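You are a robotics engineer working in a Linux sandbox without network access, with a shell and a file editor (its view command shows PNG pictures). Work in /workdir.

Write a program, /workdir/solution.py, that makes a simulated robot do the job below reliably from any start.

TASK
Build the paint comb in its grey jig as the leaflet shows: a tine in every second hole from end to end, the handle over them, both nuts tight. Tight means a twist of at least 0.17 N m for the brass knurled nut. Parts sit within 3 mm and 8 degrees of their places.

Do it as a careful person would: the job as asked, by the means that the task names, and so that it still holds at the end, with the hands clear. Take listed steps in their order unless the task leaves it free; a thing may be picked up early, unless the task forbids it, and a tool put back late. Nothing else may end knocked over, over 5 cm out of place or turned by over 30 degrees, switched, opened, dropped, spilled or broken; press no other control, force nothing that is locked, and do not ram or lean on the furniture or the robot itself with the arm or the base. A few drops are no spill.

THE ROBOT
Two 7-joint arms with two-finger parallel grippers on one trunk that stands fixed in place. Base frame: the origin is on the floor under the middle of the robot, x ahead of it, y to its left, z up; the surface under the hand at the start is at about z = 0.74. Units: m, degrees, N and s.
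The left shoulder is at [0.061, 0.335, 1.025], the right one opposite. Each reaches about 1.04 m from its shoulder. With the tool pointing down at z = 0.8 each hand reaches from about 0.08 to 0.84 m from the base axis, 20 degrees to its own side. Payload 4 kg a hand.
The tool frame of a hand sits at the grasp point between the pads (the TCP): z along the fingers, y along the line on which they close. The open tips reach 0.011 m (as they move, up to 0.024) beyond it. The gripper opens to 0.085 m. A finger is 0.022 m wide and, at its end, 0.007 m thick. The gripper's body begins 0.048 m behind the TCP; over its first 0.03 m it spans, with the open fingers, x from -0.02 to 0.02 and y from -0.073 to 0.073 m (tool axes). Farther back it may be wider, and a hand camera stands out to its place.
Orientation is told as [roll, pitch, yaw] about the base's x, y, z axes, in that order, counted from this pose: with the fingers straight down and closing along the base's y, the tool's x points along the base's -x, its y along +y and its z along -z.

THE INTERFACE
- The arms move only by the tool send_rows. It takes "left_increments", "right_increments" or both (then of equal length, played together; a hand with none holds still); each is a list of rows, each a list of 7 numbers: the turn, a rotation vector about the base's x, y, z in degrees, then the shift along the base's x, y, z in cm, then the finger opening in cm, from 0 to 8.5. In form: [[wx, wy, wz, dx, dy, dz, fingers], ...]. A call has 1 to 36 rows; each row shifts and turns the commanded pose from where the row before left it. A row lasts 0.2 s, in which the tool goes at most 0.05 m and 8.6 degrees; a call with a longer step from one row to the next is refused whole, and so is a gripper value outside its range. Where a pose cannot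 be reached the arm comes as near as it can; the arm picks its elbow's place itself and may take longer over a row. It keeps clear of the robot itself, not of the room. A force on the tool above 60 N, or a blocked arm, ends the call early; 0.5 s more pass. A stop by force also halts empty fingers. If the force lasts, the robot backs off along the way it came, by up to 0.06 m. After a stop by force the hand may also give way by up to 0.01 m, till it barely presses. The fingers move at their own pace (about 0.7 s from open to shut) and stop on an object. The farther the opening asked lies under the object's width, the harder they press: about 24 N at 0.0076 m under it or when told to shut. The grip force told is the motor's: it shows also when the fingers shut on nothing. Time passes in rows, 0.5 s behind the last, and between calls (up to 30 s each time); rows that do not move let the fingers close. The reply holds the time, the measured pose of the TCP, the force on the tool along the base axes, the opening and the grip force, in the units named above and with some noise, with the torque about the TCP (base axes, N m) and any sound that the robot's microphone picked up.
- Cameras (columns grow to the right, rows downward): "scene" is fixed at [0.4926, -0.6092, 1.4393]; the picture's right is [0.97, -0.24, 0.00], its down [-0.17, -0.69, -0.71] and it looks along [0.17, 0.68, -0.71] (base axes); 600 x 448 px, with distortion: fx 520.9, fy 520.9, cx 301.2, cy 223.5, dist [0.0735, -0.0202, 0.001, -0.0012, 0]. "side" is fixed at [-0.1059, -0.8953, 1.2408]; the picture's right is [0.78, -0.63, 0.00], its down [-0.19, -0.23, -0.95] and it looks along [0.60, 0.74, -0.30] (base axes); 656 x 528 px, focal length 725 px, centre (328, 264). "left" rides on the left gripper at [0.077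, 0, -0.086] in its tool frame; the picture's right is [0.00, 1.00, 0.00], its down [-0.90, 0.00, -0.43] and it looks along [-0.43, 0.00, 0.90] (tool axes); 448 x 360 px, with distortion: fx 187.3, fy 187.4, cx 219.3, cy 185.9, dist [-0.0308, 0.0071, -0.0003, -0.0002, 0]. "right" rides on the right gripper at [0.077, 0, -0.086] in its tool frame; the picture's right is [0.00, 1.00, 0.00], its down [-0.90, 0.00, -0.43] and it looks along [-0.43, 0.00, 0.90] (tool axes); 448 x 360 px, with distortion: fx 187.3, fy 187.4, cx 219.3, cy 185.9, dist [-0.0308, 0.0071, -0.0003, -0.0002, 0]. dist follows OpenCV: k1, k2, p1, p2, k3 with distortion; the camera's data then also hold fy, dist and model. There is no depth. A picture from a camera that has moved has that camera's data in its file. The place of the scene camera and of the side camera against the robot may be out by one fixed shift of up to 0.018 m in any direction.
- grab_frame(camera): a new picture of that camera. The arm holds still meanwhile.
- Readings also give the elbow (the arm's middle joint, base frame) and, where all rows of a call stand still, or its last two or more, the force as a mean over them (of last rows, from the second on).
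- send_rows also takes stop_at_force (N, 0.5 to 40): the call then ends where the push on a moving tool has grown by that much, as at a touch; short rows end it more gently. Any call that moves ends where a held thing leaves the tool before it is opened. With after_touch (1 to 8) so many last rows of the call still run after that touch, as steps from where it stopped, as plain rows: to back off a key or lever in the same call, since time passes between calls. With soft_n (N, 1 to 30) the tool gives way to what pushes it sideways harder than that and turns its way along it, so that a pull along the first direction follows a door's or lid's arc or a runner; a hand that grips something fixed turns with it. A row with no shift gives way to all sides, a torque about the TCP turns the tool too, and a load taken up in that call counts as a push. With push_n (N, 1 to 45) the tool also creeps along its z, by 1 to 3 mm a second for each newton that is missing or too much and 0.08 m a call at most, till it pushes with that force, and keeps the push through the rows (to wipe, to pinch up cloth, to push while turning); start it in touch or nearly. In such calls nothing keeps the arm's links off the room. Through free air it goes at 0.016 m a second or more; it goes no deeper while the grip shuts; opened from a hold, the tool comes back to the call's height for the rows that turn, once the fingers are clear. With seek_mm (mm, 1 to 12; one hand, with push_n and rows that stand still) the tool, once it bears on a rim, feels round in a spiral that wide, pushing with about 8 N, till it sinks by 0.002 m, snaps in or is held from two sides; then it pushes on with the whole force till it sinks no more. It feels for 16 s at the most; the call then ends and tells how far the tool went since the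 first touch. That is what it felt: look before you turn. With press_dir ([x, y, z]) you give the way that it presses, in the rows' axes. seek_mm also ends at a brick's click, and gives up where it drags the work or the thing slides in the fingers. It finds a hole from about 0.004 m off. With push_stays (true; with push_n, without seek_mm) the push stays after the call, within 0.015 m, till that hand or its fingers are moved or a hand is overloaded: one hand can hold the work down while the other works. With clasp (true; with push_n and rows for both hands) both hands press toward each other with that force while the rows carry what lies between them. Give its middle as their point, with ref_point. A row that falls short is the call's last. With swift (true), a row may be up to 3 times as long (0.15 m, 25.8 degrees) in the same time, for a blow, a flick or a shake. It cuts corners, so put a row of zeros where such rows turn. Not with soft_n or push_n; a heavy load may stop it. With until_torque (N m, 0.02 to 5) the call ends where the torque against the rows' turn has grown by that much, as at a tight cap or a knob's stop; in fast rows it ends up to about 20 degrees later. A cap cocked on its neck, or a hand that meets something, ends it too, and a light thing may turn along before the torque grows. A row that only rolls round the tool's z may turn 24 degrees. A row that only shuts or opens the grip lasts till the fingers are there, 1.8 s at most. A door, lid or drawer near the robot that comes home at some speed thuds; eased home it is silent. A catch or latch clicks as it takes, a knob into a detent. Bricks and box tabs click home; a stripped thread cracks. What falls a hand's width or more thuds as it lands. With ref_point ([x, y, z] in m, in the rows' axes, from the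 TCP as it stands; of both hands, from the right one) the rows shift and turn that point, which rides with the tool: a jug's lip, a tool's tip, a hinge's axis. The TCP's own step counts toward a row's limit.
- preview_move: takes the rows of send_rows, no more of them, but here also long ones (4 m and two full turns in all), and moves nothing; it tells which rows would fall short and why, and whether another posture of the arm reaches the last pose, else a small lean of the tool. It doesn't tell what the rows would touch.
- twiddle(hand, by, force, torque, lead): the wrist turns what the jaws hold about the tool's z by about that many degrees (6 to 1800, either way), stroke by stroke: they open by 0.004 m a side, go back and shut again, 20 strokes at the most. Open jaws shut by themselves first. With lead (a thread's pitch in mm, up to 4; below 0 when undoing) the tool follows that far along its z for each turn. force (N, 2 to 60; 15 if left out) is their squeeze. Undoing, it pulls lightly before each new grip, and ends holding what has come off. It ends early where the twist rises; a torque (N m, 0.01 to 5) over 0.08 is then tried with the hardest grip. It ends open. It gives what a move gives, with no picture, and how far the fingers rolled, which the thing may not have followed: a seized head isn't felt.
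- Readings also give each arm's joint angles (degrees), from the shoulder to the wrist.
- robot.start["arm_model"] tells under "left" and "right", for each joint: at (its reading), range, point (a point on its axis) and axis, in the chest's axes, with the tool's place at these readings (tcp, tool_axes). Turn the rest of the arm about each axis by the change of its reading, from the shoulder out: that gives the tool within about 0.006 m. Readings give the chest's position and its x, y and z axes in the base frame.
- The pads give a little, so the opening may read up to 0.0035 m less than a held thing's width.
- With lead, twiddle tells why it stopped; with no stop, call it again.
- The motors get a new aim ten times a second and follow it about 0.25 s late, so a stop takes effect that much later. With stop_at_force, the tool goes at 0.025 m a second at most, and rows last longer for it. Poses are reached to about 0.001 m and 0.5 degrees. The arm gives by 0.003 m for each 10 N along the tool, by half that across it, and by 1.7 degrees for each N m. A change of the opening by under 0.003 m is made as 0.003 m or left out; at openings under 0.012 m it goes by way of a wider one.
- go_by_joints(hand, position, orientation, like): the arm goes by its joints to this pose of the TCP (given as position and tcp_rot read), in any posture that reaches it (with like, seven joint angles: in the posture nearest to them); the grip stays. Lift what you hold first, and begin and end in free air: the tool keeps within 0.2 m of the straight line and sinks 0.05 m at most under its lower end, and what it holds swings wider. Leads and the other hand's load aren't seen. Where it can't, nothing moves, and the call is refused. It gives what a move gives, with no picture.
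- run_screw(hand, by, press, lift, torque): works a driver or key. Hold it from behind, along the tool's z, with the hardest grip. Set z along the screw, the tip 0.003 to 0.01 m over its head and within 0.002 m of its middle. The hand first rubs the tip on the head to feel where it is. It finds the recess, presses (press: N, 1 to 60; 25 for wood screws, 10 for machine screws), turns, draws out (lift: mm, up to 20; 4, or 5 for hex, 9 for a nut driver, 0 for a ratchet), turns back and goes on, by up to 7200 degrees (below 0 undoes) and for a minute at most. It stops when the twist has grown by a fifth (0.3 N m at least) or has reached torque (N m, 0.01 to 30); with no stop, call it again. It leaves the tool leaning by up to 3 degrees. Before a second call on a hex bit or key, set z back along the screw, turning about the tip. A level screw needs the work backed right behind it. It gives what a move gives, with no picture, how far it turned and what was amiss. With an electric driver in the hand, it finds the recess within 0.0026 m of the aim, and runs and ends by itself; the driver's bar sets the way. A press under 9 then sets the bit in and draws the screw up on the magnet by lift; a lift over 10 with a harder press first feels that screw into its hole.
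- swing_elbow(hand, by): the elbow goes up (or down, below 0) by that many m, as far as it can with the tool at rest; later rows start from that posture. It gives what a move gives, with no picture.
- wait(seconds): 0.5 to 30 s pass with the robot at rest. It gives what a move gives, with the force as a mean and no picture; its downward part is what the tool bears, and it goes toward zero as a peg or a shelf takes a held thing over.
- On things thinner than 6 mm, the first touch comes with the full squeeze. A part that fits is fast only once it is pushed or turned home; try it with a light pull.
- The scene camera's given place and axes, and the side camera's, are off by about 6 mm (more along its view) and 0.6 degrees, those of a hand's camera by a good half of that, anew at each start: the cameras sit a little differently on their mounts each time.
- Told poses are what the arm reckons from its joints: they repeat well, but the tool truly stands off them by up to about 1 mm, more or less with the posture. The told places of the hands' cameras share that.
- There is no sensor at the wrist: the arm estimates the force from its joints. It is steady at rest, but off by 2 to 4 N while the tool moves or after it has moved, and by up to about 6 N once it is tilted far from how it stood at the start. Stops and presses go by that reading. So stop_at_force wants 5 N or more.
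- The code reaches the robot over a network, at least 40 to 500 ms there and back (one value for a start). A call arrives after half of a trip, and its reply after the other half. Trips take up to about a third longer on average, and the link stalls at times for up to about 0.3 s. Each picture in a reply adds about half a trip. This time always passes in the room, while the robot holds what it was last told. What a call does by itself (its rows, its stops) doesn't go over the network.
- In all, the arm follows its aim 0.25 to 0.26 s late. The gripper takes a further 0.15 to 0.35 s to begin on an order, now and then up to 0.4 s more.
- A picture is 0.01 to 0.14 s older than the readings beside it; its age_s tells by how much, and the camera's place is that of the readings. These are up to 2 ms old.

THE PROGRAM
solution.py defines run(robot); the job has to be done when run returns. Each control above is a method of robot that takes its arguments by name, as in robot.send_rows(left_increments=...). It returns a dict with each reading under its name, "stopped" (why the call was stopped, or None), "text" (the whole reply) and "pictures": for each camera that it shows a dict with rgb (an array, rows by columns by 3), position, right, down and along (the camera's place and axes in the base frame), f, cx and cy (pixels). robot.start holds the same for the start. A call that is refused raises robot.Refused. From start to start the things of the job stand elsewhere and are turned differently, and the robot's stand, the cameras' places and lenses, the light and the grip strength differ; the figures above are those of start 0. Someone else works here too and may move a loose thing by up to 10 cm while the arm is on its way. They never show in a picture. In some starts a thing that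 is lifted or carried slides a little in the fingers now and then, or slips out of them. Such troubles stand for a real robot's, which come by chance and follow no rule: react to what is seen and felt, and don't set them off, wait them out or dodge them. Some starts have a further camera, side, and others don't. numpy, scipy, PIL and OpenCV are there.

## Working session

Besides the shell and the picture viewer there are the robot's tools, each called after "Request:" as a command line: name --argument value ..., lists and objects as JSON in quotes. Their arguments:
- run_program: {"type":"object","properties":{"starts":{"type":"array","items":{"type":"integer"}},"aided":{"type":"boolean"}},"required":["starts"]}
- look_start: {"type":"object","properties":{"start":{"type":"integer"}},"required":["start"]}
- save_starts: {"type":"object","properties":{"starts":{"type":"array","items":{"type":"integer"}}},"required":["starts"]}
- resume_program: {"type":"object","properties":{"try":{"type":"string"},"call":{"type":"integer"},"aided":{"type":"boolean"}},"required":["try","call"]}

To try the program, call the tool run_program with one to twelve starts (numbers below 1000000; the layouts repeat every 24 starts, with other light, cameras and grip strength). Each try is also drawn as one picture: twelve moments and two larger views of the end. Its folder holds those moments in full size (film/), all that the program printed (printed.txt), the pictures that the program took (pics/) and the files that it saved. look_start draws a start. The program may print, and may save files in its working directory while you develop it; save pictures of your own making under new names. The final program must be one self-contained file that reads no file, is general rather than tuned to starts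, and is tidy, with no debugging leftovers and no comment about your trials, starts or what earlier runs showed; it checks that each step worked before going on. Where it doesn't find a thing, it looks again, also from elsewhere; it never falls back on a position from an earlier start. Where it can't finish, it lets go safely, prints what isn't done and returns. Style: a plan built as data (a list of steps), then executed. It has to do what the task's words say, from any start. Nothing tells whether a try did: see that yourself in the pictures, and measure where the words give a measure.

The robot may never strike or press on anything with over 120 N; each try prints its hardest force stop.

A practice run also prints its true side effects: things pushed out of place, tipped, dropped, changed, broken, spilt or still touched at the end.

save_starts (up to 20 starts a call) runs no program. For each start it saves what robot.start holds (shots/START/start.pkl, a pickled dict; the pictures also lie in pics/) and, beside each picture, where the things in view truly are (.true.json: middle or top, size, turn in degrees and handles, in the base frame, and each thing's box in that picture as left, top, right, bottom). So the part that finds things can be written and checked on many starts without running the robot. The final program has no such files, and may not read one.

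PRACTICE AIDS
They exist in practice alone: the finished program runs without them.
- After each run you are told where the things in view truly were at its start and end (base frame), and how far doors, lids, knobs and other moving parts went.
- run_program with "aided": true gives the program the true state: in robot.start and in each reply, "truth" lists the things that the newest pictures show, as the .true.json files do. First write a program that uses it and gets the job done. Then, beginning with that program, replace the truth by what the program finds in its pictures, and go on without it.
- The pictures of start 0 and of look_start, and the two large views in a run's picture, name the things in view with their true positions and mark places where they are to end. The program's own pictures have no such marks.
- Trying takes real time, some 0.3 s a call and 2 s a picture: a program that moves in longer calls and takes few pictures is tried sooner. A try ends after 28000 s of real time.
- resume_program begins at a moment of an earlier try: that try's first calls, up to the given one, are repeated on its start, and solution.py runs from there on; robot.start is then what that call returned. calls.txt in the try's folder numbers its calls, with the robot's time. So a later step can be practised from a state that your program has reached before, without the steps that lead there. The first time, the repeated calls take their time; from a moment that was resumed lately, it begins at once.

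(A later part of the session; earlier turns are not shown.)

```bash
cd /workdir && cat src/b_vis.py
```

```text
# ------------------------------------------------------------------ seeing

class View:
    """One picture of a hand's camera, with its colour classes and the part that the hand hides."""

    def __init__(self, picture, hand_pose, opening, mount):
        u, _, vt = np.linalg.svd(np.array([picture["right"], picture["down"], picture["along"]], float).T)
        self.told = np.eye(4)
        self.told[:3, :3], self.told[:3, 3] = u @ vt, picture["position"]
        self.focal = np.array([picture["f"], picture.get("fy", picture["f"])])
        self.centre = np.array([picture["cx"], picture["cy"]])
        self.dist = np.array(picture.get("dist", np.zeros(5)), float)
        self.remount(mount)
        self.rgb = cv2.GaussianBlur(np.asarray(picture["rgb"], np.float32), (0, 0), 0.6)
        self.warmth = self.rgb[..., 0] - self.rgb[..., 2]
        self.open = np.ones(self.warmth.shape, np.float32)
        self.hide([apply(hand_pose, solid) for solid in finger_solids(opening)])
        self.tints = self._classify()
        self.items = remember_view(picture, hand_pose, opening, mount) #DBG

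    def remount(self, mount):
        self.camera = self.told @ mount
        self.to_camera = inverse(self.camera)

    def _classify(self):
        """Colour classes from 0 to 1, judged against the grey of the table."""
        log = np.log(self.rgb + 4)
        shades = np.dstack([log[..., 0] - log[..., 1], log[..., 2] - log[..., 1], log.mean(2)])
        red, blue, light = np.moveaxis(shades, 2, 0)
        table = (self.open > 0) & (abs(red) < 0.15) & (abs(blue - 0.05) < 0.14) & (light > 4.5) & (light < 5.45)
        if table.sum() > 500:
            red, blue, light = np.moveaxis(shades - np.median(shades[table], 0), 2, 0)
        else:
            red, blue, light = red, blue - 0.05, light - 5.0
        plain = ramp(abs(red) + abs(blue - 0.03), 0.30, 0.18)
        yellow = ramp(-blue - 1.6 * red, 0.12, 0.35) * ramp(red, -0.12, -0.02)
        return {"dark": ramp(light, -0.15, -0.55) * plain,
                "beech": ramp(red, 0.19, 0.26) * (1 - yellow),
                "teal": ramp(red, -0.08, -0.35) * ramp(blue - 0.3 * red, -0.08, 0.04),
                "green": ramp(red, 0.05, -0.30) * ramp(blue - 0.3 * red, -0.03, -0.12),
                "brass": np.maximum(yellow, ramp(light, 0.33, 0.45) * ramp(red, 0.14, 0.08))}

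    def project(self, points):
        local = apply(self.to_camera, points)
        depth = np.maximum(local[..., 2], 0.005)
        x, y = np.clip(local[..., 0] / depth, -9, 9), np.clip(local[..., 1] / depth, -9, 9)
        k1, k2, p1, p2, k3 = self.dist
        r = np.minimum(x * x + y * y, 3.0)
        scale = 1 + r * (k1 + r * (k2 + r * k3))
        return np.stack([x * scale + 2 * p1 * x * y + p2 * (r + 2 * x * x),
                         y * scale + 2 * p2 * x * y + p1 * (r + 2 * y * y)], -1) * self.focal + self.centre

    def hide(self, solids):
        """Leaves out the parts of the picture that these convex solids cover."""
        for solid in solids:
            hull = cv2.convexHull(np.round(self.project(solid)).astype(np.int32))
            cv2.fillConvexPoly(self.open, hull, 0.0)
            cv2.polylines(self.open, [hull], True, 0.0, 3)

    def without(self, solids):
        view = copy.copy(self)
        view.open = self.open.copy()
        view.hide(solids)
        return view

    @staticmethod
    def sample(image, pixels):
        pixels = np.asarray(pixels, np.float32)
        flat = pixels.reshape(len(pixels), -1, 2)
        values = cv2.remap(np.asarray(image, np.float32), flat[..., 0], flat[..., 1], cv2.INTER_LINEAR)
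        return values.reshape(pixels.shape[:-1] + image.shape[2:])

    def shows(self, pixels):
        return self.sample(self.open, pixels) > 0.99

    def sees(self, pose):
        """Whether a place and what is close round it lie in the picture."""
        return self.shows(self.project(apply(pose, box(span(0.015), span(0.015), (0.005,))))).all()


@dataclass
class Marks:
    """Points of a model, each measured in the picture along one direction."""
    points: np.ndarray
    directions: np.ndarray
    places: np.ndarray
    spread: float             # pixels
    worth: np.ndarray         # what each mark adds to the proof of the sides, and of the ends

    def misses(self, view, pose):
        return (view.project(apply(pose, self.points)) * self.directions).sum(1) - self.places

    def agreement(self, view, pose):
        sides, ends = self.worth[abs(self.misses(view, pose)) < 1.2].sum(0)
        return sides * (0.4 + 0.6 * ends)


def outline(view, model, pose):
    """Points on the model's silhouette and the outward directions there."""
    hulls = []
    for solid in model.solids:
        pixels = view.project(apply(pose, solid))
        order = cv2.convexHull(pixels.astype(np.float32), returnPoints=False).ravel()
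        corners, pixels = solid[order], pixels[order]
        sides = np.roll(pixels, -1, 0) - pixels
        lengths = np.linalg.norm(sides, axis=1) + 1e-9
        hulls.append((corners, pixels, np.c_[sides[:, 1], -sides[:, 0]] / lengths[:, None], lengths))
    points, directions = [], []
    for corners, _, normals, lengths in hulls:
        counts = np.clip(np.round(lengths / 2.5), 1, 80).astype(int)
        side = np.repeat(np.arange(len(counts)), counts)
        along = np.concatenate([(np.arange(n) + 0.5) / n for n in counts])[:, None]
        points.append(corners[side] * (1 - along) + np.roll(corners, -1, 0)[side] * along)
        directions.append(normals[side])
    points, directions = np.vstack(points), np.vstack(directions)
    beyond = view.project(apply(pose, points)) + 0.7 * directions
    free = np.ones(len(points), bool)
    for _, pixels, normals, _ in hulls:
        free &= (beyond @ normals.T - (pixels * normals).sum(1)).max(1) > 0
    return points[free], directions[free]


def edge_marks(view, model, pose, reach):
    """Finds the model's silhouette within reach pixels of where the pose puts it."""
    points, directions = outline(view, model, pose)
    steps = np.arange(-reach - 2.5, reach + 2.6, 0.5)
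    pixels = view.project(apply(pose, points))
    lines = pixels[:, None] + steps[None, :, None] * directions[:, None]
    colour, tint, shown = view.sample(view.rgb, lines), view.sample(view.tints[model.tint], lines), view.shows(lines)
    slope = np.zeros(tint.shape)
    slope[:, 1:-1] = np.linalg.norm(colour[:, 2:] - colour[:, :-2], axis=2)
    leaving = np.zeros(tint.shape)
    drop = tint[:, :-8] - tint[:, 8:]
    if model.tint == "dark":  # shadows are dark as well, but they have no sharp edge
        light = np.log(colour.mean(2) + 4)
        drop = ramp(tint[:, :-8], 0.3, 0.8) * (light[:, 8:] - light[:, :-8]) / 0.45
    leaving[:, 4:-4] = np.clip(drop, 0, 0.7) * (shown[:, :-8] & shown[:, 8:])
    merit = np.sqrt(slope) * leaving * np.exp(-0.5 * (steps / (reach + 0.5)) ** 2)
    best = merit[:, 5:-5].argmax(1) + 5
    rows = np.arange(len(points))
    window = best[:, None] + np.arange(-3, 4)
    peak = slope[rows[:, None], window]
    weights = np.maximum(peak - 0.6 * peak.max(1, keepdims=True), 0) + 1e-9
    offsets = (weights * steps[window]).sum(1) / weights.sum(1)
    middle = len(steps) // 2
    in_view = shown[:, middle - 4] & shown[:, middle + 4]
    found = (leaving[rows, best] > 0.3) & in_view
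    places = (pixels * directions).sum(1) + offsets
    lengthwise = view.project(apply(pose, points + (0.001, 0, 0))) - pixels
    at_end = abs((lengthwise * directions).sum(1)) > 0.6 * np.linalg.norm(lengthwise, axis=1)
    groups = np.c_[~at_end, at_end] | model.is_round
    worth = groups / np.maximum(groups[in_view].sum(0), np.maximum(groups.sum(0) * (0.4, 0.25), 1))
    if model.is_round:
        worth[:, 1] = 1 / max(found.sum(), 1)
    return Marks(points[found], directions[found], places[found], 0.5, worth[found])


def hole_marks(view, model, pose, reach):
    """Finds the model's holes, as colourless spots, within reach pixels of where the pose puts them."""
    points, places, expected = [], [], 0
    for hole in model.holes:
        centre = apply(pose, hole)
        pixel = view.project(centre)
        radius = view.focal[0] * 0.0022 / max(apply(view.to_camera, centre)[2], 0.05)
        size = int(reach + 1.7 * radius + 3)
        grid = np.dstack(np.meshgrid(np.arange(-size, size + 1), np.arange(-size, size + 1))) + np.round(pixel)
        distance = np.linalg.norm(grid - pixel, axis=2)
        if not view.shows(grid)[distance < radius + 2].all():
            continue
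        expected += 1
        warmth = view.sample(view.warmth, grid)
        palest = np.where(distance <= reach, cv2.GaussianBlur(warmth, (0, 0), 0.6 * radius), np.inf).argmin()
        spot = grid.reshape(-1, 2)[palest]
        for _ in range(2):
            distance = np.linalg.norm(grid - spot, axis=2)
            core, ring = distance < 1.2 * radius + 1.2, abs(distance - 1.3 * radius - 2) < 1
            around = np.median(warmth[ring])
            depth = around - warmth[core].min()
            weights = ramp(around - warmth, 0.25 * depth, 0.6 * depth + 1e-6) * core + 1e-9
            spot = (weights[..., None] * grid).sum((0, 1)) / weights.sum()
        if depth > 0.2 * around > 0 and np.percentile(warmth[ring], 15) > around - 0.6 * depth:
            points += [hole, hole]
            places += list(spot)
    return Marks(np.reshape(points, (-1, 3)), np.tile(np.eye(2), (len(points) // 2, 1)), np.array(places),
                 0.15, np.full((len(points), 2), 0.5 / max(expected, 3)))


def solve(misses, leeway, step):
    """Improves a step by robust least squares; each of its parts is expected to lie within its leeway."""
    free = np.flatnonzero(leeway)
    error = misses(step)
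    slopes = np.array([misses(step + 1e-5 * np.eye(len(step))[k]) - error for k in free]).T / 1e-5 * leeway[free]
    scaled = step[free] / leeway[free]
    error = error - slopes @ scaled
    for tolerance in (20, 8, 4, 2, 2, 2):
        weights = 1 / (1 + ((error + slopes @ scaled) / tolerance) ** 2)
        scaled = -np.linalg.solve(slopes.T @ (weights[:, None] * slopes) + np.eye(len(free)),
                                  slopes.T @ (weights * error))
    step = np.zeros(len(step))
    step[free] = scaled * leeway[free]
    return step


def fit(view, model, guess, freedom, finder=edge_marks, reaches=(6, 3, 2, 1.5)):
    """Draws a pose onto the picture. Returns the pose and how well it agrees, from 0 to 1."""
    pose, step = guess, np.zeros(6)
    for reach in reaches:
        marks = finder(view, model, pose, reach)
        if len(marks.points) < 2:
            return guess, 0.0
        step = solve(lambda trial: marks.misses(view, guess @ nudge(trial)) / marks.spread, freedom, step)
        pose = guess @ nudge(step)
    return pose, marks.agreement(view, pose)


def candidates(view, model, level, around, radius):
    """Level poses, best first, where the model's plan covers a patch of its own colour."""
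    length, width, height = model.plan
    cell = 0.003 if length > 0.1 else 0.0015
    count = fft.next_fast_len(int((2 * radius + length + 0.03) / cell))
    axis = (np.arange(count) - count // 2) * cell
    x, y = np.meshgrid(axis, axis)
    pixels = view.project(np.dstack([x + around[0], y + around[1], np.full(x.shape, level + height)]))
    evidence = (view.sample(view.tints[model.tint], pixels) - 0.4) * view.shows(pixels)
    spectrum = fft.rfft2(evidence.astype(np.float32))
    best, yaws = np.full(x.shape, -1.0), np.zeros(x.shape)
    for yaw in np.arange(0, 180, 4) if length > width else [0]:
        c, s = np.cos(np.radians(yaw)), np.sin(np.radians(yaw))
        outside = (np.maximum(abs(c * x + s * y) - length / 2, abs(c * y - s * x) - width / 2)
                   if length > width else np.hypot(x, y) - width / 2)
        inner, band = outside < 0, (outside > 0.003) & (outside < 0.003 + min(0.012, width / 2))
        kernel = fft.ifftshift(inner / inner.sum() - band / band.sum()).astype(np.float32)
        score = fft.irfft2(spectrum * fft.rfft2(kernel), x.shape)
        yaws[score > best] = yaw
        best = np.maximum(best, score)
    best[np.hypot(x, y) > radius] = -1
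    poses = []
    while len(poses) < model.count + 2 and best.max() > 0.25:
        k = np.unravel_index(best.argmax(), best.shape)
        poses.append(frame((x[k] + around[0], y[k] + around[1], level), yaws[k]))
        best[np.hypot(x - x[k], y - y[k]) < max(0.015, length / 3)] = -1
    return poses


def refit(view, model, guess, freedom):
    """Fits a thing by its silhouette and then, more finely, by its holes."""
    pose, score = fit(view, model, guess, freedom, reaches=(8, 4, 2, 1.5))
    if model.holes and score > 0.3:
        finer, agreement = fit(view, model, pose, freedom / 3, hole_marks, (4, 2))
        return (finer if agreement > 0.7 else pose), (score + agreement) / 2
    return pose, score


def find(view, model, around, radius, level=None, freedom=None, guesses=()):
    """The poses of the things of this kind within a radius of a pose, the surest first."""
    level = model.level if level is None else level
    freedom = model.freedom if freedom is None else freedom
    fits = [refit(view, model, guess, freedom) for guess in guesses]
    if model.count > 1 or not any(score > 0.8 for _, score in fits):
        fits += [refit(view, model, guess @ shift(along), freedom)
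                 for guess in candidates(view, model, level, around[:2, 3], radius)
                 for along in ((0,) if model.is_round else (0, -0.015, 0.015))]
    trace("find", model.name, [(brief(p), round(q, 2)) for p, q in fits if q > 0.3]) #DBG
    view.items += [(model, p, "%.2f" % q) for p, q in fits] #DBG
    poses = []
    for pose, score in sorted(fits, key=lambda entry: -entry[1]):
        if score > model.least_score and all(apart(pose, other) > model.plan[1] * 0.8 for other in poses):
            poses.append(pose)
    return poses[:model.count]


def adjust_mount(things, freedom, points, sightings):
    """Finds how a camera truly sits on its hand from things that it saw from several sides.

    A sighting is a view, a thing's number and the pixels of these points of it.
    Returns the mount, the things as they were found and the typical miss in pixels.
    """
    def placed(step):
        return [thing @ nudge(part) for thing, part in zip(things, step[6:].reshape(-1, 6))]

    def misses(step):
        poses = placed(step)
        for view in {view for view, _, _ in sightings}:
            view.remount(nudge(step[:6]))
        return np.ravel([view.project(apply(poses[k], points)) - pixels for view, k, pixels in sightings])

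    freedom = np.r_[leeway(3, 3, 6, 0.4, 0.4, 0.4), np.tile(freedom, len(things))]
    step = np.zeros(len(freedom))
    for _ in range(4):
        step = solve(lambda trial: misses(trial) / 0.3, freedom, step)
    return nudge(step[:6]), placed(step), float(np.percentile(abs(misses(step)), 80))
```

```bash
cd /workdir && cat src/c_hand.py
```

```text
# ------------------------------------------------------------------ moving

class Setback(Exception):
    """Something went wrong that another attempt may put right."""


class Hand:
    """One arm. Its aim is the commanded x, y, z, yaw, lean and roll, with the yaw not wrapped."""

    REACH = 0.718             # from the shoulder to the wrist
    WRIST = 0.3095            # from the wrist to the TCP
    CRUISE = 0.93             # a load at this height clears everything on the table
    GRID = np.array([0.001, 0.001, 0.001, 0.5, 0.5, 0.5])

    def __init__(self, robot, side):
        self.robot, self.side, self.reading = robot, side, robot.start
        self.outwards = 1 if side == "left" else -1
        self.shoulder = np.array([0.061, 0.335 * self.outwards, 1.025])
        roll_axis = robot.start["arm_model"][side]["axis"][-1][2]
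        self.winding = -np.sign(roll_axis * self.read("joint angles")[-1])
        self.opening = 0.085
        self.mount = np.eye(4)
        self.load = self.held = None          # the model in the fingers, and its pose in the hand's frame
        self.aim = np.zeros(6)
        self.resync()

    def read(self, name):
        return self.reading[f"{self.side}_{name}"]

    @property
    def pose(self):
        roll, pitch, yaw = self.read("tcp_rot")
        return frame(self.read("position"), yaw, -pitch, roll)

    def look(self):
        picture = self.robot.grab_frame(camera=self.side)["pictures"][self.side]
        return View(picture, self.pose, self.read("grip_width"), self.mount)

    def examine(self):
        """Measures how the load sits in the fingers. Returns the view, with the load left out."""
        view = self.look()
        if self.load:
            freedom = leeway(4, 0.7, 0) if self.load.is_round else leeway(5, 0.7, 3, 0, 4, 0.7)
            pose, score = refit(view, self.load, self.pose @ self.held, freedom)
            trace("held", self.load.name, brief(inverse(self.pose @ self.held) @ pose), round(score, 2), "abs", brief(inverse(self.pose) @ pose)) #DBG
            view.items.append((self.load, pose, "%.2f" % score)) #DBG
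            if score > 0.35:
                self.held = inverse(self.pose) @ pose
            view.hide(self.load.placed(self.pose @ self.held))
        return view

    # What the arm can do

    def free_yaw(self, position):
        """The yaw at which the wrist has as much room to roll one way as the other."""
        x, y = position[:2] - self.shoulder[:2]
        return np.degrees(np.arctan2(y, x)) + 180 * self.winding

    def twist(self, pose):
        return wrap(angles(pose)[0] - self.free_yaw(pose[:3, 3]) + 10 * self.winding) - 10 * self.winding

    def shortfall(self, pose):
        """The level shift that would bring a pose within reach."""
        arm = apply(pose, (0, 0, self.WRIST)) - self.shoulder
        level = np.hypot(*arm[:2])
        excess = max(level - np.sqrt(max(self.REACH ** 2 - arm[2] ** 2, 0)), 0)
        return np.r_[-arm[:2] / level * excess, 0]

    def reaches(self, pose):
        return not self.shortfall(pose).any() and abs(self.twist(pose)) < 152

    def nearest(self, pose):
        return shift(*self.shortfall(pose)) @ pose

    # Rows and calls

    def resync(self, slack=0.0):
        """Takes over those parts of the measured pose that are off by more than slack steps of the grid.

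        Returns the largest of these errors.
        """
        error = np.r_[self.pose[:3, 3], angles(self.pose)] - self.aim
        error[3] = wrap(error[3])
        steps = np.round(error / self.GRID) * (abs(error / self.GRID) > slack)
        self.aim = self.aim + steps * self.GRID
        return abs(steps).max()

    def rows_to(self, pose, pace=0.04, keep_in_reach=False):
        goal = np.r_[pose[:3, 3], self.free_yaw(pose[:3, 3]) + self.twist(pose), angles(pose)[1:]]
        goal = np.round(goal / self.GRID) * self.GRID
        change = goal - self.aim
        distance = np.linalg.norm(change[:3])
        only_rolls = distance < 0.003 and not goal[4:].any() and not self.aim[4:].any()
        most_turn = 20 if only_rolls else 8.4
        count = int(np.ceil(max(distance / pace, np.linalg.norm(change[3:]) / most_turn) - 1e-6))
        way = [frame(point[:3], *point[3:]) for point in np.linspace(self.aim, goal, count + 1)]
        if keep_in_reach:
            way[1:-1] = [self.nearest(point) for point in way[1:-1]]
        rows = []
        for before, after in zip(way, way[1:]):
            turn = Rotation.from_matrix(after[:3, :3] @ before[:3, :3].T).as_rotvec(degrees=True)
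            step = after[:3, 3] - before[:3, 3]
            parts = int(np.ceil(max(np.linalg.norm(turn) / (most_turn + 0.1), np.linalg.norm(step) / 0.049)))
            rows += [[*(turn / parts), *(100 * step / parts), 100 * self.opening] for _ in range(parts)]
        self.aim = goal
        return rows

    def still(self, count=1):
        return [[0] * 6 + [100 * self.opening]] * count

    def send(self, rows, **options):
        """Plays rows. Returns whether they were stopped."""
        for first in range(0, len(rows), 36):
            part = [[float(value) for value in row] for row in rows[first:first + 36]]
            self.reading = self.robot.send_rows(**{f"{self.side}_increments": part}, **options)
            trace_call(self, len(part), options) #DBG
            stopped = self.reading["stopped"]
            if stopped:
                self.resync()
            if self.load and (self.read("grip_width") < self.load.width - 0.005 or "left the" in (stopped or "")):
                name, self.load = self.load.name, None
                raise Setback(f"the {name} slipped out of the fingers")
            if stopped:
                return True
        return False

    def run(self, rows):
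        if self.send(rows):
            raise Setback(f"the {self.side} arm was stopped: {self.reading['stopped']}")

    # Motions

    def move(self, pose, pace=0.04):
        """A straight move through free air that comes to rest on the pose."""
        for _ in range(3):
            self.run(self.rows_to(pose, pace) + self.still(2))
            error = self.resync(np.array([0.75, 0.75, 1.5, 1.5, 1.3, 1.3]))
            if not error:
                return
        if error > 3:
            raise Setback(f"the {self.side} arm fell short")

    def travel(self, pose, opening=None, cruise=CRUISE):
        """Goes to a pose, or as near as it reaches, over the top of the things on the table."""
        way = [pose]
        if apart(self.pose, pose) > 0.02 or abs(wrap(angles(pose)[0] - self.aim[3])) > 20:
            here = frame(self.aim[:3], *self.aim[3:])
            way = [raised(end, max(cruise - end[2, 3], 0)) for end in (here, pose)] + way
        if opening:
            self.opening = opening
        self.run(sum((self.rows_to(self.nearest(point), keep_in_reach=True) for point in way), []) + self.still(2))
        self.resync(2.0)

    def feel(self, pose, pace=0.002, force=6):
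        """Moves down to a pose unless something is in the way. Returns the height left."""
        for _ in range(4):
            before = self.pose[2, 3]
            stopped = self.send(self.rows_to(pose, pace), stop_at_force=force)
            if not stopped or before - self.pose[2, 3] < 0.001:
                break
        return self.pose[2, 3] - pose[2, 3]

    def rise(self, height, pace=0.015):
        goal = frame(self.aim[:3] + (0, 0, height), *self.aim[3:])
        self.run(self.rows_to(goal, pace))

    def grip(self, opening):
        self.opening = opening
        self.run(self.still())
        return self.read("grip_width")

    def shut_on(self, model):
        """Shuts the fingers. Returns whether they stopped at the thing's width."""
        return -0.003 < self.grip(max(model.width - 0.010, 0.003)) - model.width < 0.002

    def release(self, play=0.008):
        self.load = None
        self.grip(min(self.read("grip_width") + play, 0.085))

    def lookouts(self):
        """Poses from which the camera overlooks the table."""
        for x, y in ((0.59, 0.36), (0.56, 0.10), (0.56, 0.62), (0.42, 0.25)) if self.side == "left" else \
                ((0.58, -0.15), (0.54, 0.08), (0.58, -0.36), (0.42, -0.10)):
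            position = np.array([x, y, 1.05])
            yield frame(position, self.free_yaw(position) - 155 * self.winding)

    def park(self):
        position = np.array([0.41, 0.48 * self.outwards, 1.02])
        self.travel(frame(position, self.free_yaw(position) + np.clip(self.twist(self.pose), -120, 120)))
```

```bash
cd /workdir && cat src/d_job.py
```

```text
# ------------------------------------------------------------------ the job

PLAY = 0.014                  # how much wider than a thing the fingers come down on it
LEANS = range(0, -46, -5)
JIG_SEAT = shift(z=-POCKET_FLOOR)
ENTRY = {BAR: POCKET_DEPTH, TINE: SHAFT, HANDLE: STUD_HEIGHT,        # how far a part sinks after meeting the rim
         NUT: STUD_HEIGHT - PLATE_HEIGHT - THREAD_LENGTH}
TIGHT = 0.21                  # N m


def aligned(pose, like):
    """The same lie of a thing that looks alike from both ends, with the heading nearer to another pose's."""
    return pose if pose[:3, 0] @ like[:3, 0] >= 0 else pose @ frame(yaw=180)


def agrees(one, other, distance, turn):
    return apart(one, other) < distance and abs(wrap(angles(one)[0] - angles(other)[0])) < turn


def probes(step_x, step_y, count):
    """Offsets on a grid, the nearest first; those along x count as nearer."""
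    grid = [(i, j) for i in range(-5, 6) for j in range(-3, 4)]
    return [shift(i * step_x, j * step_y) for i, j in sorted(grid, key=lambda k: k[0] ** 2 + 3 * k[1] ** 2)[:count]]


class Job:
    """Knows where the things are. The work is the bar's seat in the jig; all other seats are counted from it."""

    def __init__(self, robot):
        self.robot = robot
        self.hands = {side: Hand(robot, side) for side in ("left", "right")}
        self.hand = None          # the hand that is out over the table
        self.loose = {model: [] for model in (BAR, HANDLE, RACK, TINE, NUT)}
        self.work = None
        self.fitted = []          # models and their seats

    def use(self, hand):
        """Takes the other hand out of the way."""
        if hand is not self.hand:
            next(other for other in self.hands.values() if other is not hand).park()
            self.hand = hand
        return hand

    # Finding things

    def search(self, what, sees):
        """Looks from above, and then from one place after another, till sees(view, around) holds."""
        hand = self.hand
        ways = [(hand, pose) for pose in hand.lookouts()]
        if hand.aim[2] < 0.99:
            ways.insert(0, (hand, frame((hand.aim[0] - 0.05, hand.aim[1], 1.0), angles(ways[0][1])[0])))
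        if not hand.load:
            ways += [(other, pose) for other in self.hands.values() if other is not hand for pose in other.lookouts()]
        for hand, pose in ways:
            if apart(hand.pose, pose) + abs(hand.pose[2, 3] - pose[2, 3]) > 0.01:
                self.use(hand).travel(pose, None if hand.load else 0.085)
            if sees(hand.examine(), hand.pose):
                return
        raise Setback(f"the {what} was not found")

    def note(self, view, model, around, radius=0.3, level=None, guesses=()):
        """Brings what is known of the loose things of one kind up to date. Returns those seen."""
        view = view.without([solid for other, seat in self.fitted if other.tint == model.tint
                             for solid in other.placed(self.work @ seat)])
        seen = find(view, model, around, radius, level, guesses=guesses)
        elsewhere = [pose for pose in self.loose[model]
                     if (apart(pose, around) > radius or not view.sees(pose))
                     and all(apart(pose, other) > 0.02 for other in seen)]
        self.loose[model] = (seen + elsewhere)[:model.count]
        return seen

    def follow(self, view, model, thing):
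        """The loose thing that is now nearest to where this one was, or None."""
        self.loose[model] = [pose for pose in self.loose[model] if pose is not thing]
        seen = self.note(view, model, thing, 0.13, thing[2, 3], [thing])
        nearest = min(seen, key=lambda pose: apart(pose, thing), default=None)
        if nearest is not None:
            nearest[:] = aligned(nearest, thing)
        return nearest

    def next_loose(self, model):
        if not self.loose[model]:
            self.search(model.name, lambda view, around: self.note(view, model, around))
        return min(self.loose[model], key=lambda pose: apart(pose, frame(self.hands["left"].shoulder)))

    def follow_work(self, view, around=None, radius=0.13, by_jig=False):
        """Finds the work by its topmost long part. Returns whether it was seen."""
        parts = [(JIG, JIG_SEAT)] + self.fitted
        model, seat = parts[0] if by_jig else [part for part in parts if not part[0].is_round][-1]
        if self.work is not None:
            view = view.without([solid for other, place in parts if other is not model and place[2, 3] > seat[2, 3]
                                 for solid in other.placed(self.work @ place)[:len(other.solids)]])
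        level = TABLE + POCKET_FLOOR + seat[2, 3]
        guesses = [] if self.work is None else [self.work @ seat]
        seen = find(view, model, self.work if around is None else around, radius, level, JIG.freedom, guesses)
        if seen:
            outwards = frame(yaw=np.degrees(np.arctan2(*(seen[0][:2, 3] - self.hands["left"].shoulder[:2])[::-1])))
            self.work = aligned(seen[0], outwards if self.work is None else self.work) @ inverse(seat)
        return bool(seen)

    def across_work(self, hand, height):
        """A pose from which the camera sees the work from end to end, also past a long load."""
        poses = [frame((*self.work[:2, 3], height), angles(self.work)[0] + turn) @ shift(0.05) for turn in (-90, 90)]
        return min((pose for pose in poses if abs(hand.twist(pose)) < 150),
                   key=lambda pose: abs(hand.twist(pose) - hand.twist(hand.pose)) + 3000 * np.linalg.norm(hand.shortfall(pose)))

    def visit_work(self, hand, viewpoint, by_jig=False):
        """Brings the hand to a viewpoint, which depends on the work, till the work is seen to stand still."""
        for _ in range(4):
            before = self.work
            self.use(hand).travel(viewpoint())
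            view = hand.examine()
            if not self.follow_work(view, by_jig=by_jig):
                self.search("jig", lambda view, around: self.follow_work(view, before, 0.18, by_jig))
            elif agrees(self.work, before, 0.012, 5):
                return view
        raise Setback("the jig was not seen to stand still")

    # Planning

    def obstacles(self, model, pose):
        """Points of the things that the gripper could meet while it is at this one."""
        things = [(JIG, self.work @ JIG_SEAT)] + [(other, self.work @ seat) for other, seat in self.fitted]
        things += [(other, place) for other, places in self.loose.items() for place in places]
        points = np.vstack([filling(other, place) for other, place in things
                            if other is not model or apart(place, pose) > 0.005])
        near = np.linalg.norm(points[:, :2] - pose[:2, 3], axis=1) < 0.16
        return points[near & (points[:, 2] > pose[2, 3] + model.hold - 0.001)]

    def stance(self, hand, model, pose, grip, rise, points):
        """The cost of the best way to be at a thing with this grip, and the turn of the thing's frame for it."""
        best = np.inf, None
        for turn in range(0, 360, 15 if model.is_round else 180):
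            hold = pose @ frame(yaw=turn) @ grip
            if hand.reaches(hold) and hand.reaches(raised(hold, rise)):
                room = 1000 * clearance(hold, model.width + PLAY, points)
                cost = (hand.twist(hold) / 50) ** 2 + 0.25 * max(10 - room, 0) ** 2
                if room > 1 and cost < best[0]:
                    best = cost, frame(yaw=turn)
        return best

    def plan(self, model, thing, goal):
        """The cost, the hand and its pose on the thing for the best way to carry it to a goal."""
        best = np.inf, None, None
        here, there = self.obstacles(model, thing), self.obstacles(model, goal)
        for lean in LEANS:
            for hand in self.hands.values():
                grip, cost = grasp(model, lean), abs(lean) + 3 * (hand is not self.hand)
                if cost < best[0]:
                    taking, turn = self.stance(hand, model, thing, grip, max(ENTRY[model] + 0.008, 0.035), here)
                    cost += taking + self.stance(hand, model, goal, grip, ENTRY[model] + 0.010, there)[0]
                    if cost < best[0]:
                        best = cost, hand, turn @ grip
        return best

    # Handling

    def pick(self, model, goal):
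        """Takes up a loose thing with a hand that can also bring it to the goal."""
        for _ in range(5):
            thing = self.next_loose(model)
            cost, hand, grip = self.plan(model, thing, goal)
            trace("plan", model.name, brief(thing), round(cost, 1), hand and hand.side, hand and brief(thing @ grip)) #DBG
            if hand is None:
                self.loose[model] = []
                raise Setback(f"the {model.name} is out of reach")
            self.use(hand).travel(raised(thing @ grip, max(0.045, 0.87 - (thing @ grip)[2, 3])), model.width + PLAY)
            view = hand.look()
            seen = self.follow(view, model, thing)
            if seen is not None and agrees(seen, thing, 0.015, 8):
                if self.take(hand, model, seen, grip):
                    return hand
            elif model is NUT:
                self.note(view, RACK, thing)
        raise Setback(f"the {model.name} could not be picked up")

    def take(self, hand, model, thing, grip):
        """Comes down on a thing, grips and lifts it. Returns whether that worked."""
        hand.move(hand.nearest(raised(thing @ grip, 0.045)))
        if model is NUT:          # it may lie on a board or on the table, so the fingertips feel for what is under it
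            hand.feel(raised(thing @ grip, 0.006), 0.005)
            bottom = raised(thing @ grip, TABLE - 0.005 - thing[2, 3])
            thing[2, 3] = bottom[2, 3] + hand.feel(bottom) + model.hold - grip[2, 3]
            hand.move(thing @ grip)
        else:
            hand.feel(thing @ grip, 0.004)
        seen, score = refit(hand.look(), model, thing, model.freedom * (1, 1, 0, 0, 0, 1))
        off = inverse(hand.pose) @ seen @ grip
        trace("at", model.name, brief(seen), round(score, 2), "off", brief(off)) #DBG
        there = score > 0.4 and np.all(abs(off[:3, 3]) < (0.007, 0.004, 0.004))
        if there and np.any(abs(off[:2, 3]) > (0.0015, 0.001)):
            hand.move(seen @ grip)
        if not (there and hand.shut_on(model)):
            hand.release(PLAY)
            hand.rise(0.05)
            return False
        self.loose[model] = [pose for pose in self.loose[model] if pose is not thing]
        hand.load, hand.held = model, inverse(hand.pose) @ seen @ frame(yaw=angles(grip)[0])
        hand.held[1, 3] = 0
        hand.examine() #DBG
        hand.rise(max(ENTRY[model] + 0.008, 0.035), 0.01)
        return True

    def put_down(self, hand):
        """Lays the load on a free part of the table in front of the robot."""
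        model = hand.load
        spots = [frame((0.41, y, TABLE), 90) for y in (0.05, -0.07, 0.17, 0.29)]
        points = np.vstack([filling(other, pose) for other, poses in self.loose.items() for pose in poses]
                           + [filling(JIG, self.work @ JIG_SEAT)])
        spot = max(spots, key=lambda pose: min(np.linalg.norm(points - pose[:3, 3], axis=1).min(), 0.1))
        turn = self.stance(hand, model, spot, inverse(hand.held), 0.03, points[:0])[1]
        goal = spot @ turn @ inverse(hand.held)
        hand.travel(raised(goal, 0.07))
        hand.feel(raised(goal, 0.012), 0.005)
        hand.feel(raised(goal, -0.005))
        self.loose[model].append(frame((hand.pose @ hand.held)[:3, 3], 0 if model.is_round else 90))
        hand.rise(0.001)
        hand.release(PLAY)
        hand.rise(0.05)

    def insert(self, hand, seat):
        """Lowers the load into its seat and lets go of it there."""
        model, entry = hand.load, ENTRY[hand.load]

        def seated(offset=np.eye(4)):
            return self.work @ seat @ turn @ offset @ inverse(hand.held)

        def viewpoint():
            nonlocal turn
            goal = self.work @ seat
            turn = self.stance(hand, model, goal, inverse(hand.held), entry + 0.010, self.obstacles(model, goal))[1]
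            if turn is None:
                self.put_down(hand)
                raise Setback(f"the {model.name} needs another grip")
            if model.is_round:
                return raised(seated(), entry + 0.038)
            return self.across_work(hand, goal[2, 3] + entry + 0.035) @ inverse(hand.held)

        turn = None
        for attempt, offset in enumerate(probes(0.0014, 0.0012, {TINE: 33, NUT: 3}.get(model, 9))):
            if attempt % 3 == 0 and (attempt == 0 or model is not TINE):
                self.visit_work(hand, viewpoint)
                hand.travel(raised(seated(offset), entry + 0.03), cruise=0)
                hand.move(raised(seated(offset), entry + 0.008))
                view = hand.examine()
                if not model.is_round: self.probe(view, model) #DBG
            hand.move(raised(seated(offset), entry + (0.008 if attempt == 0 else 0.004)))
            trace("aim", model.name, attempt, "off", brief(inverse(self.work @ seat @ turn) @ hand.pose @ hand.held)) #DBG
            left = self.sink(hand, seated(offset), entry)
            trace("sunk", model.name, round(left * 1000, 1)) #DBG
            if left < -0.003:
                hand.rise(entry + 0.03)
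                raise Setback(f"the {model.name} met nothing at its seat")
            if left < (0.012 if model is TINE else 0.0025):
                hand.resync()
                hand.rise(0.001)
                hand.release()
                hand.rise(0.03)
                return
            if model is TINE and abs(left - entry) < 0.008:
                hand.held = hand.held @ shift(z=entry - left)
            hand.rise(max(entry - left, 0) + 0.004, 0.005)
        raise Setback(f"the {model.name} did not go into its seat")

    def probe(self, view, model): #DBG
        m, guess = (JIG, self.work @ JIG_SEAT) if model is BAR else (BAR, self.work) #DBG
        p, q = refit(view, m, guess, leeway(2, 2, 0, 0, 0, 1)); trace("probe", brief(inverse(guess) @ p), q); view.items.append((m, p, "%.2f" % q)) #DBG
#DBG
    def sink(self, hand, goal, entry):
        """Lowers the load as far as it goes. Returns the height by which it stays above its seat."""
        if hand.load is NUT:
            if hand.feel(raised(goal, entry - 0.003)) > 0.0015:
                hand.send(hand.still(4), push_n=8, seek_mm=3, press_dir=[0, 0, -1])
                hand.resync()
                goal = frame((*hand.pose[:2, 3], goal[2, 3]), *angles(goal))
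                if hand.pose[2, 3] > goal[2, 3] + entry - 0.002:
                    return hand.pose[2, 3] - goal[2, 3]
        elif hand.feel(raised(goal, entry - 0.005), 0.0015) > 0.002:
            return hand.pose[2, 3] - goal[2, 3]
        if entry > 0.02:
            hand.feel(raised(goal, 0.004), 0.004, force=8)
        return hand.feel(raised(goal, -0.005), force=8) - 0.005

    def sits(self, hand, model, seat):
        """Whether a picture shows a part in its seat; one that is near its seat is noted as loose."""
        def viewpoint():
            if model.is_round:
                return frame((*(self.work @ seat)[:2, 3], 0.90), hand.aim[3], hand.aim[4])
            return self.across_work(hand, hand.CRUISE)

        view = self.visit_work(hand, viewpoint, by_jig=not model.is_round)
        pose, score = refit(view, model, self.work @ seat, model.freedom)
        off = inverse(self.work @ seat) @ pose
        trace("sits", model.name, brief(off), round(score, 2)) #DBG
        view.items.append((model, pose, "%.2f" % score)) #DBG
        if score < model.least_score:
            return False
        if np.all(abs(off[:3, 3]) < 0.004) and tilt(off) < 1.5:
            return True
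        self.loose[model] = ([pose] + self.loose[model])[:model.count]
        return False

    # The steps

    def find_parts(self, side, models):
        hand = self.use(self.hands[side])
        hand.travel(next(hand.lookouts()), 0.085)
        view = hand.look()
        for model in models:
            self.note(view, model, hand.pose)

    def find_jig(self):
        self.search("jig", lambda view, around: self.follow_work(view, around, 0.4))

    def calibrate(self, side, models):
        """Finds how a camera sits on its hand, by looking at things of these kinds from four sides."""
        hand = self.hands[side]
        model = next((model for model in models if self.loose[model]), models[0])
        self.next_loose(model)
        things, sightings = None, []
        marks = [(0, 0, model.plan[2])] if model.is_round else [(x, 0, BAR_HEIGHT) for x in (-0.07, 0, 0.07)]
        for twist, ahead, height, lean in ((-125, 0, 0.90, 20), (-45, 0.07, 0.93, -20), (35, 0, 0.89, 0),
                                           (110, 0.05, 0.94, 0)):
            if not self.loose[model]:
                raise Setback(f"the {model.name} went out of sight")
            middle = np.mean([pose[:3, 3] for pose in self.loose[model]], axis=0)
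            place = frame((*middle[:2], height), hand.free_yaw(middle) + twist * hand.winding)
            self.use(hand).travel(place @ frame((ahead, 0, 0), lean=lean), 0.085)
            view = hand.look()
            seen = self.note(view, model, place, 0.2)
            things = things or seen
            for pose in seen:
                k = int(np.argmin([apart(pose, thing) for thing in things]))
                if apart(pose, things[k]) < 0.022:
                    sightings.append((view, k, view.project(apply(aligned(pose, things[k]), marks))))
        if len({view for view, _, _ in sightings}) < 4:
            raise Setback(f"the {model.name} was not seen in one place from all sides")
        mount, things, miss = adjust_mount(things, leeway(20, 20, 10, 0, 2, 5), marks, sightings)
        level = min((TABLE, BOARD, model.level), key=lambda level: abs(level - things[0][2, 3]))
        if all(abs(thing[2, 3] - level) < 0.004 and tilt(thing) < 1 for thing in things):
            things = [frame((*thing[:2, 3], level), angles(thing)[0]) for thing in things]
            mount, _, miss = adjust_mount(things, leeway(20, 20, 0.5, 0, 0.2, 5), marks, sightings)
        trace("mount", side, brief(mount), round(miss, 2), len(sightings)) #DBG
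        if miss > 0.7:
            raise Setback(f"the {model.name} moved between the pictures")
        hand.mount = mount
        view.remount(mount)
        for model in models:
            self.note(view, model, place, 0.25, guesses=self.loose[model])

    def note_rack(self):
        heads = np.array([pose[:3, 3] for pose in self.loose[TINE]])
        if len(heads) == TINE.count:
            along = np.linalg.svd(heads - heads.mean(0))[2][0]
            self.loose[RACK] = [frame((*heads.mean(0)[:2], BOARD), np.degrees(np.arctan2(along[1], along[0])))]

    def fit_part(self, model, seat):
        hand = self.hand
        if hand.load is not model:
            goal = self.work @ seat
            if model is NUT and self.plan(model, self.next_loose(model), goal)[0] > 25:
                self.put_down(self.pick(model, frame((0.41, 0.05, TABLE))))
            hand = self.pick(model, goal)
        self.insert(hand, seat)
        if not self.sits(hand, model, seat):
            raise Setback(f"the {model.name} is not in its seat")
        self.fitted.append((model, seat))

    def tighten(self, seat):
        """Runs a nut down its stud, stroke by stroke, till it stands a twist."""
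        def on_nut(yaw):
            return frame(axis, yaw) @ grasp(NUT, lean)

        def arc(first, last, drop):
            count = int(np.ceil(abs(last - first) / (8 if lean else 20)))
            return sum((hand.rows_to(raised(on_nut(first + (last - first) * k / count), -drop * k / count))
                        for k in range(1, count + 1)), [])

        def viewpoint():
            nonlocal axis, middle
            axis = (self.work @ seat)[:3, 3]
            middle = hand.free_yaw(axis)
            return raised(on_nut(middle + sweep / 2), 0.05)

        axis, middle = (self.work @ seat)[:3, 3], 0
        for lean, sweep, hand in [(lean, sweep, hand) for lean, sweep in ((0, 280), (-8, 120), (-12, 120), (-16, 120),
                                                                           (-20, 120), (-25, 100), (-30, 80))
                                  for hand in sorted(self.hands.values(), key=lambda hand: hand is not self.hand)]:
            if all(hand.reaches(on_nut(hand.free_yaw(axis) + k * sweep / 2)) for k in (-1, 0, 1)):
                break
        else:
            raise Setback("the nut is out of reach")
        trace("screw", hand.side, lean, sweep) #DBG
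        hand.opening = NUT.width + PLAY
        self.visit_work(hand, viewpoint)
        viewpoint()
        if hand.feel(on_nut(middle + sweep / 2), 0.004) > 0.003:
            hand.rise(0.05)
            raise Setback("the fingers did not come down round the nut")
        needed, turned = 360 * THREAD_LENGTH / THREAD_PITCH, 0
        while turned < needed + 1500:
            height = THREAD_LENGTH * max(1 - turned / needed, 0)
            seen, score = refit(hand.look(), NUT, frame(axis + (0, 0, height)), leeway(3, 3, 0))
            trace("nut", turned, brief(inverse(frame(axis)) @ seen), round(score, 2)) #DBG
            if score > 0.4:
                axis = axis + 0.6 * np.r_[seen[:2, 3] - axis[:2], 0]
            hand.move(on_nut(middle + sweep / 2))
            if not hand.shut_on(NUT):
                hand.release()
                hand.rise(0.05)
                raise Setback("the nut is not on its stud")
            rows = arc(middle + sweep / 2, middle - sweep / 2, 0.001)
            turned += sweep
            hand.opening = NUT.width + 0.009
            checking = turned > needed + 100
            hand.run(rows + hand.still() + arc(middle - sweep / 2, middle + (15 if checking else sweep / 2), 0))
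            if checking:
                hand.reading = self.robot.twiddle(hand=hand.side, by=30, force=30, torque=TIGHT, lead=1)
                trace_call(hand, 0, {}) #DBG
                hand.resync()
                if "twist" in (hand.reading["stopped"] or ""):
                    break
                hand.run(hand.rows_to(on_nut(hand.aim[3])) + arc(hand.aim[3], middle + sweep / 2, 0))
        else:
            hand.rise(0.05)
            raise Setback("the nut does not get tight")
        hand.rise(0.03)
        if not self.sits(hand, NUT, seat):
            raise Setback("the nut is tight, but not down on the handle")

    def withdraw(self):
        for hand in self.hands.values():
            if hand.load:
                self.put_down(hand)
            hand.park()


def nut_seat(place, height=0.0):
    return shift(place, 0, BAR_HEIGHT + PLATE_HEIGHT + height)


PLAN = [
    ("look over the tines and nuts", Job.find_parts, "right", (TINE, NUT)),
    ("check the right camera", Job.calibrate, "right", (TINE, NUT)),
    ("note how the rack stands", Job.note_rack),
    ("look over the bar and handle", Job.find_parts, "left", (BAR, HANDLE)),
    ("find the jig", Job.find_jig),
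    ("check the left camera", Job.calibrate, "left", (BAR, HANDLE)),
    ("lay the bar in the jig", Job.fit_part, BAR, shift()),
    *[(f"drop a tine into hole {hole}", Job.fit_part, TINE, shift(*BAR.holes[hole - 1])) for hole in (1, 3, 5, 7, 9)],
    ("set the handle over the tines", Job.fit_part, HANDLE, shift(z=BAR_HEIGHT)),
    ("set the first nut on its stud", Job.fit_part, NUT, nut_seat(STUD_PLACES[0], THREAD_LENGTH)),
    ("tighten the first nut", Job.tighten, nut_seat(STUD_PLACES[0])),
    ("set the second nut on its stud", Job.fit_part, NUT, nut_seat(STUD_PLACES[1], THREAD_LENGTH)),
    ("tighten the second nut", Job.tighten, nut_seat(STUD_PLACES[1])),
]
ATTEMPTS = 5


def perform(job, name, action, *arguments):
    """Does one step, with further attempts after a setback. Returns whether it is done."""
    for _ in range(ATTEMPTS):
        try:
            action(job, *arguments)
            return True
        except (Setback, job.robot.Refused) as trouble:
            print(f"{name}: {trouble}")
            trace("SETBACK", name, trouble) #DBG
            for hand in job.hands.values():
                hand.resync()
    return False


def run(robot):
    job = Job(robot)
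    for number, step in enumerate(PLAN):
        if not checkpoint(job, number, step[0]): continue #DBG
        if not perform(job, *step):
            print("Not done:", "; ".join(name for name, *_ in PLAN[number:]))
            break
    else:
        print("The comb is built.")
    perform(job, "take the hands away", Job.withdraw)
```

```bash
cd /workdir && cat build.py && cat dev/dbg.py && cat dev/droplab.py && ls dev tmp runs | head -150
```

```text
"""build.py final | dev [stop=N] [resume=RUN:STEP]"""
import sys,pickle,glob
src=''.join(open(f).read() for f in sorted(glob.glob('/workdir/src/[a-z]_*.py')))
opt=dict(a.split('=') for a in sys.argv[2:])
if sys.argv[1]=='final':
    out=''.join(l for l in src.splitlines(True) if '#DBG' not in l)
else:
    res=None
    if 'resume' in opt:
        r,k=opt['resume'].split(':'); res=pickle.load(open(f'/workdir/runs/{r}/ckpt.pkl','rb'))[int(k)]; print('resume at call',res[1])
    out=src+open('/workdir/dev/dbg.py').read()+f"RESUME={res!r}\nSTOP_AT={opt.get('stop',99)}\n"+(open(opt['extra']).read() if 'extra' in opt else '')
open('/workdir/solution.py','w').write(out); compile(out,'solution.py','exec'); print(len(out.splitlines()),'lines')


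# ---- development wrapper
import pickle, base64, traceback, time as _time
_DBG=open('debug.txt','w'); _LOG=[]; _CK={}; _S={'t':0,'calls':0,'step':''}
_MODELS={m.name:m for m in globals().values() if isinstance(m,Model)}
def brief(T): return '(%.1f %.1f %.1f|%.1f %.1f %.1f)'%(*(T[:3,3]*1e3),*angles(T))
def trace(*a): print('%6.1f #%d'%(_S['t'],_S['calls']),*[str(x).replace("'",'').replace('np.float64','') for x in a],file=_DBG,flush=True)
def trace_call(h,n,o):
    r=h.reading; extra=[l[:150] for l in r['text'].split('\n') if not l.startswith(('left','right','chest','t:'))]
    now=np.r_[h.pose[:3,3],angles(h.pose)]; e=now-h.aim; e[3]=wrap(e[3]); e[:3]*=1e3
    trace('  ',h.side[0],n,brief(h.pose),'e[%s]'%' '.join('%.1f'%x for x in e),'F',r.get(h.side+'_mean force',h.read('ft_force')),'Tz',h.read('torque')[2],'w',h.read('grip_width'),h.read('grasp_force'),'j7',h.read('joint angles')[6],o.get('stop_at_force',''),extra or '')
def remember_view(picture,hand_pose,opening,mount):
    p=dict(picture); p['rgb']=cv2.imencode('.png',np.ascontiguousarray(p['rgb']))[1]
    items=[]; _LOG.append(dict(t=_S['t'],call=_S['calls'],step=_S['step'],picture=p,hand_pose=hand_pose,opening=opening,mount=mount,items=items,truth=_S.get('truth')))
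    trace('   view',len(_LOG)-1); return items
class _Pk(pickle.Pickler):
    def persistent_id(s,o): return ('m',o.name) if isinstance(o,Model) else None
class _Un(pickle.Unpickler):
    def persistent_load(s,p): return _MODELS[p[1]]
def _state(job):
    import io; f=io.BytesIO()
    _Pk(f).dump(dict(job={k:v for k,v in vars(job).items() if k not in('robot','hands','hand')},hand=job.hand and job.hand.side,hands={s:{k:v for k,v in vars(h).items() if k not in('robot','reading')}|{'reading':{k:v for k,v in h.reading.items() if k not in('pictures','truth')}} for s,h in job.hands.items()}))
    return f.getvalue()
def checkpoint(job,number,name):
    if RESUME and number<RESUME[0]: return False
    if number>=STOP_AT: return False
    if RESUME and number==RESUME[0]:
        import io; st=_Un(io.BytesIO(base64.b64decode(RESUME[2]))).load(); vars(job).update(st['job']); job.hand=job.hands.get(st['hand']); _S['calls']=RESUME[1]
        for s,h in job.hands.items(): vars(h).update(st['hands'][s])
    _S['step']=name; _CK[number]=(number,_S['calls'],base64.b64encode(_state(job)).decode()); trace('STEP',number,name)
    return True
class _Robot:
    def __init__(s,r): s._r=r; s.start=r.start; s.Refused=r.Refused
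    def __getattr__(s,k):
        def call(**kw):
            _S['calls']+=1; r=getattr(s._r,k)(**kw); _S['t']=r.get('t',_S['t']); _S['truth']=r.get('truth',_S.get('truth')); return r
        return call
_run=run
def run(robot):
    try: _run(_Robot(robot))
    except Exception: trace(traceback.format_exc()); raise
    finally:
        for e in _LOG: e['items']=[(m.name,*r) for m,*r in e['items']]
        pickle.dump(_LOG,open('log.pkl','wb')); pickle.dump(_CK,open('ckpt.pkl','wb'))
_LAYOUTS={0: [0.628, 0.05, 0.578, 0.228], 1: [0.678, 0.15, 0.661, 0.422], 2: [0.678, 0.15, 0.68, 0.403], 3: [0.624, 0.044, 0.611, 0.322], 4: [0.728, 0.1, 0.736, 0.282], 5: [0.668, 0.065, 0.632, 0.348], 6: [0.629, 0.077, 0.612, 0.292], 7: [0.728, 0.1, 0.73, 0.299], 8: [0.684, 0.16, 0.671, 0.466], 9: [0.678, 0.25, 0.65, 0.486], 10: [0.677, 0.07, 0.615, 0.375], 11: [0.678, 0.1, 0.678, 0.377], 12: [0.628, 0.1, 0.578, 0.334], 13: [0.628, 0.05, 0.567, 0.324], 14: [0.678, 0.15, 0.679, 0.423], 15: [0.678, 0.15, 0.675, 0.554], 16: [0.628, 0.15, 0.568, 0.411], 17: [0.628, 0.25, 0.563, 0.54], 18: [0.678, 0.05, 0.625, 0.311], 19: [0.628, 0.2, 0.594, 0.397], 20: [0.678, 0.2, 0.685, 0.404], 21: [0.628, 0.15, 0.647, 0.327], 22: [0.674, 0.17, 0.676, 0.446], 23: [0.728, 0.15, 0.684, 0.381]}
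def layout_id(robot):
    T=robot.start['truth']; T=T['things'] if isinstance(T,dict) else T
    j=[t for t in T if 'jig' in t['name']][0]['centre'][:2]+[t for t in T if 'drilled' in t['name']][0]['centre'][:2]
    return min(_LAYOUTS,key=lambda s:np.abs(np.array(_LAYOUTS[s])-j).sum())
def show_truth(job,*names):
    T=job.robot.grab_frame(camera='scene').get('truth') or []
    trace('TRUTH',[(t['name'].split()[-1],t['centre'],t['yaw'],t['tilt']) for t in T if t['name'].split()[-1] in names and 'board' not in t['name']])

def drop_one(job, model, seat, k):
    rng=np.random.default_rng(_S['lay']*100+k)
    keep=[p.copy() for p in job.loose[model]]
    hand=job.pick(model, job.work@seat); at=hand.pose@hand.held
    job.loose[model]=[p for p in keep if apart(p,at)>0.02]
    goal=job.work@seat; turn=job.stance(hand,model,goal,inverse(hand.held),ENTRY[model]+.01,job.obstacles(model,goal))[1]
    end=raised(goal@turn@inverse(hand.held),ENTRY[model]+.038)
    here=frame(hand.aim[:3],*hand.aim[3:]); rows=[]
    for p in (raised(here,max(.93-here[2,3],0)),raised(end,max(.93-end[2,3],0)),end): rows+=hand.rows_to(hand.nearest(p),keep_in_reach=True)
    rows=[list(r) for r in rows+hand.still(2)]; n=int(rng.integers(0,len(rows)-1))
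    for r in rows[n:]: r[6]=100*model.width+2
    hand.load=None; hand.opening=model.width+.02; hand.send(rows); hand.resync(2.0)
    trace('DROP',model.name,'row',n,'of',len(rows),brief(here),brief(end))
    job.robot.wait(seconds=2)
    mid=here[:3,3]+(end[:3,3]-here[:3,3])*min(1,(n+1)/len(rows)*1.1)
    for tw,h in((-110,.97),(0,.95),(110,.95)):
        hand.travel(frame((*mid[:2],h),hand.free_yaw(mid)+tw),.085); hand.look()
    hand.travel(frame((.42,.35*hand.outwards+.1,1.02),hand.free_yaw(np.array([.42,.35*hand.outwards]))+60*hand.winding)) if k in(4,6,7) else None
    show_truth(job,model.name)
_run2=run
def run(robot):
    _S['lay']=layout_id(robot)
    if _S['lay'] in (2,6,9,12,13,15,18):
        PLAN[7:]=[('drop tine',drop_one,TINE,shift(*BAR.holes[2*k]),k) for k in range(5)]+[('drop nut',drop_one,NUT,nut_seat(STUD_PLACES[k],.006),5+k) for k in range(2)]+[('drop handle',drop_one,HANDLE,shift(z=BAR_HEIGHT),7)]
    _run2(robot)
dev:
cam0.py
d1.py
d2.py
dbg.py
droplab.py
e2.py
e3.py
e4.py
e5.py
e6.py
e7.py
e8.py
e9.py
lab.py
lab2.py

runs:
003_start2
004_start1
005_start1
006_start1
007_start1
008_start1
009_start1
010_start1
011_start1
012_start16
012_start21
012_start4
013_start24
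013_start27
013_start29
013_start30
013_start32
013_start33
013_start38
013_start41
013_start42
013_start46
013_start47
013_start52
014_start1
015_start1
016_start0
016_start1
017_start0
017_start1
017_start3
017_start5
018_start0
018_start1
018_start10
018_start12
018_start13
018_start15
018_start2
018_start3
018_start5
018_start6
018_start7
018_start9

tmp:
a.png
b.png
c.png
cal1.py
col.py
d.sh
ed.py
ev.py
j1.py
m005.npy
m1.npy
m1.py
m2.py
mR24.npy
mR27.npy
mR29.npy
mR30.npy
mR32.npy
mR33.npy
mR38.npy
mR41.npy
mR46.npy
mR47.npy
mR52.npy
mont.py
ov.py
ov2.py
plan.py
r2.py
r3.py
reach.py
reach2.py
rect.py
scene0.png
scene1.png
scene2.png
scene3.png
sheet.py
sv.py
t1.py
t2.py
t3.py
t4.py
t5.py
truth.py
vt.py
```

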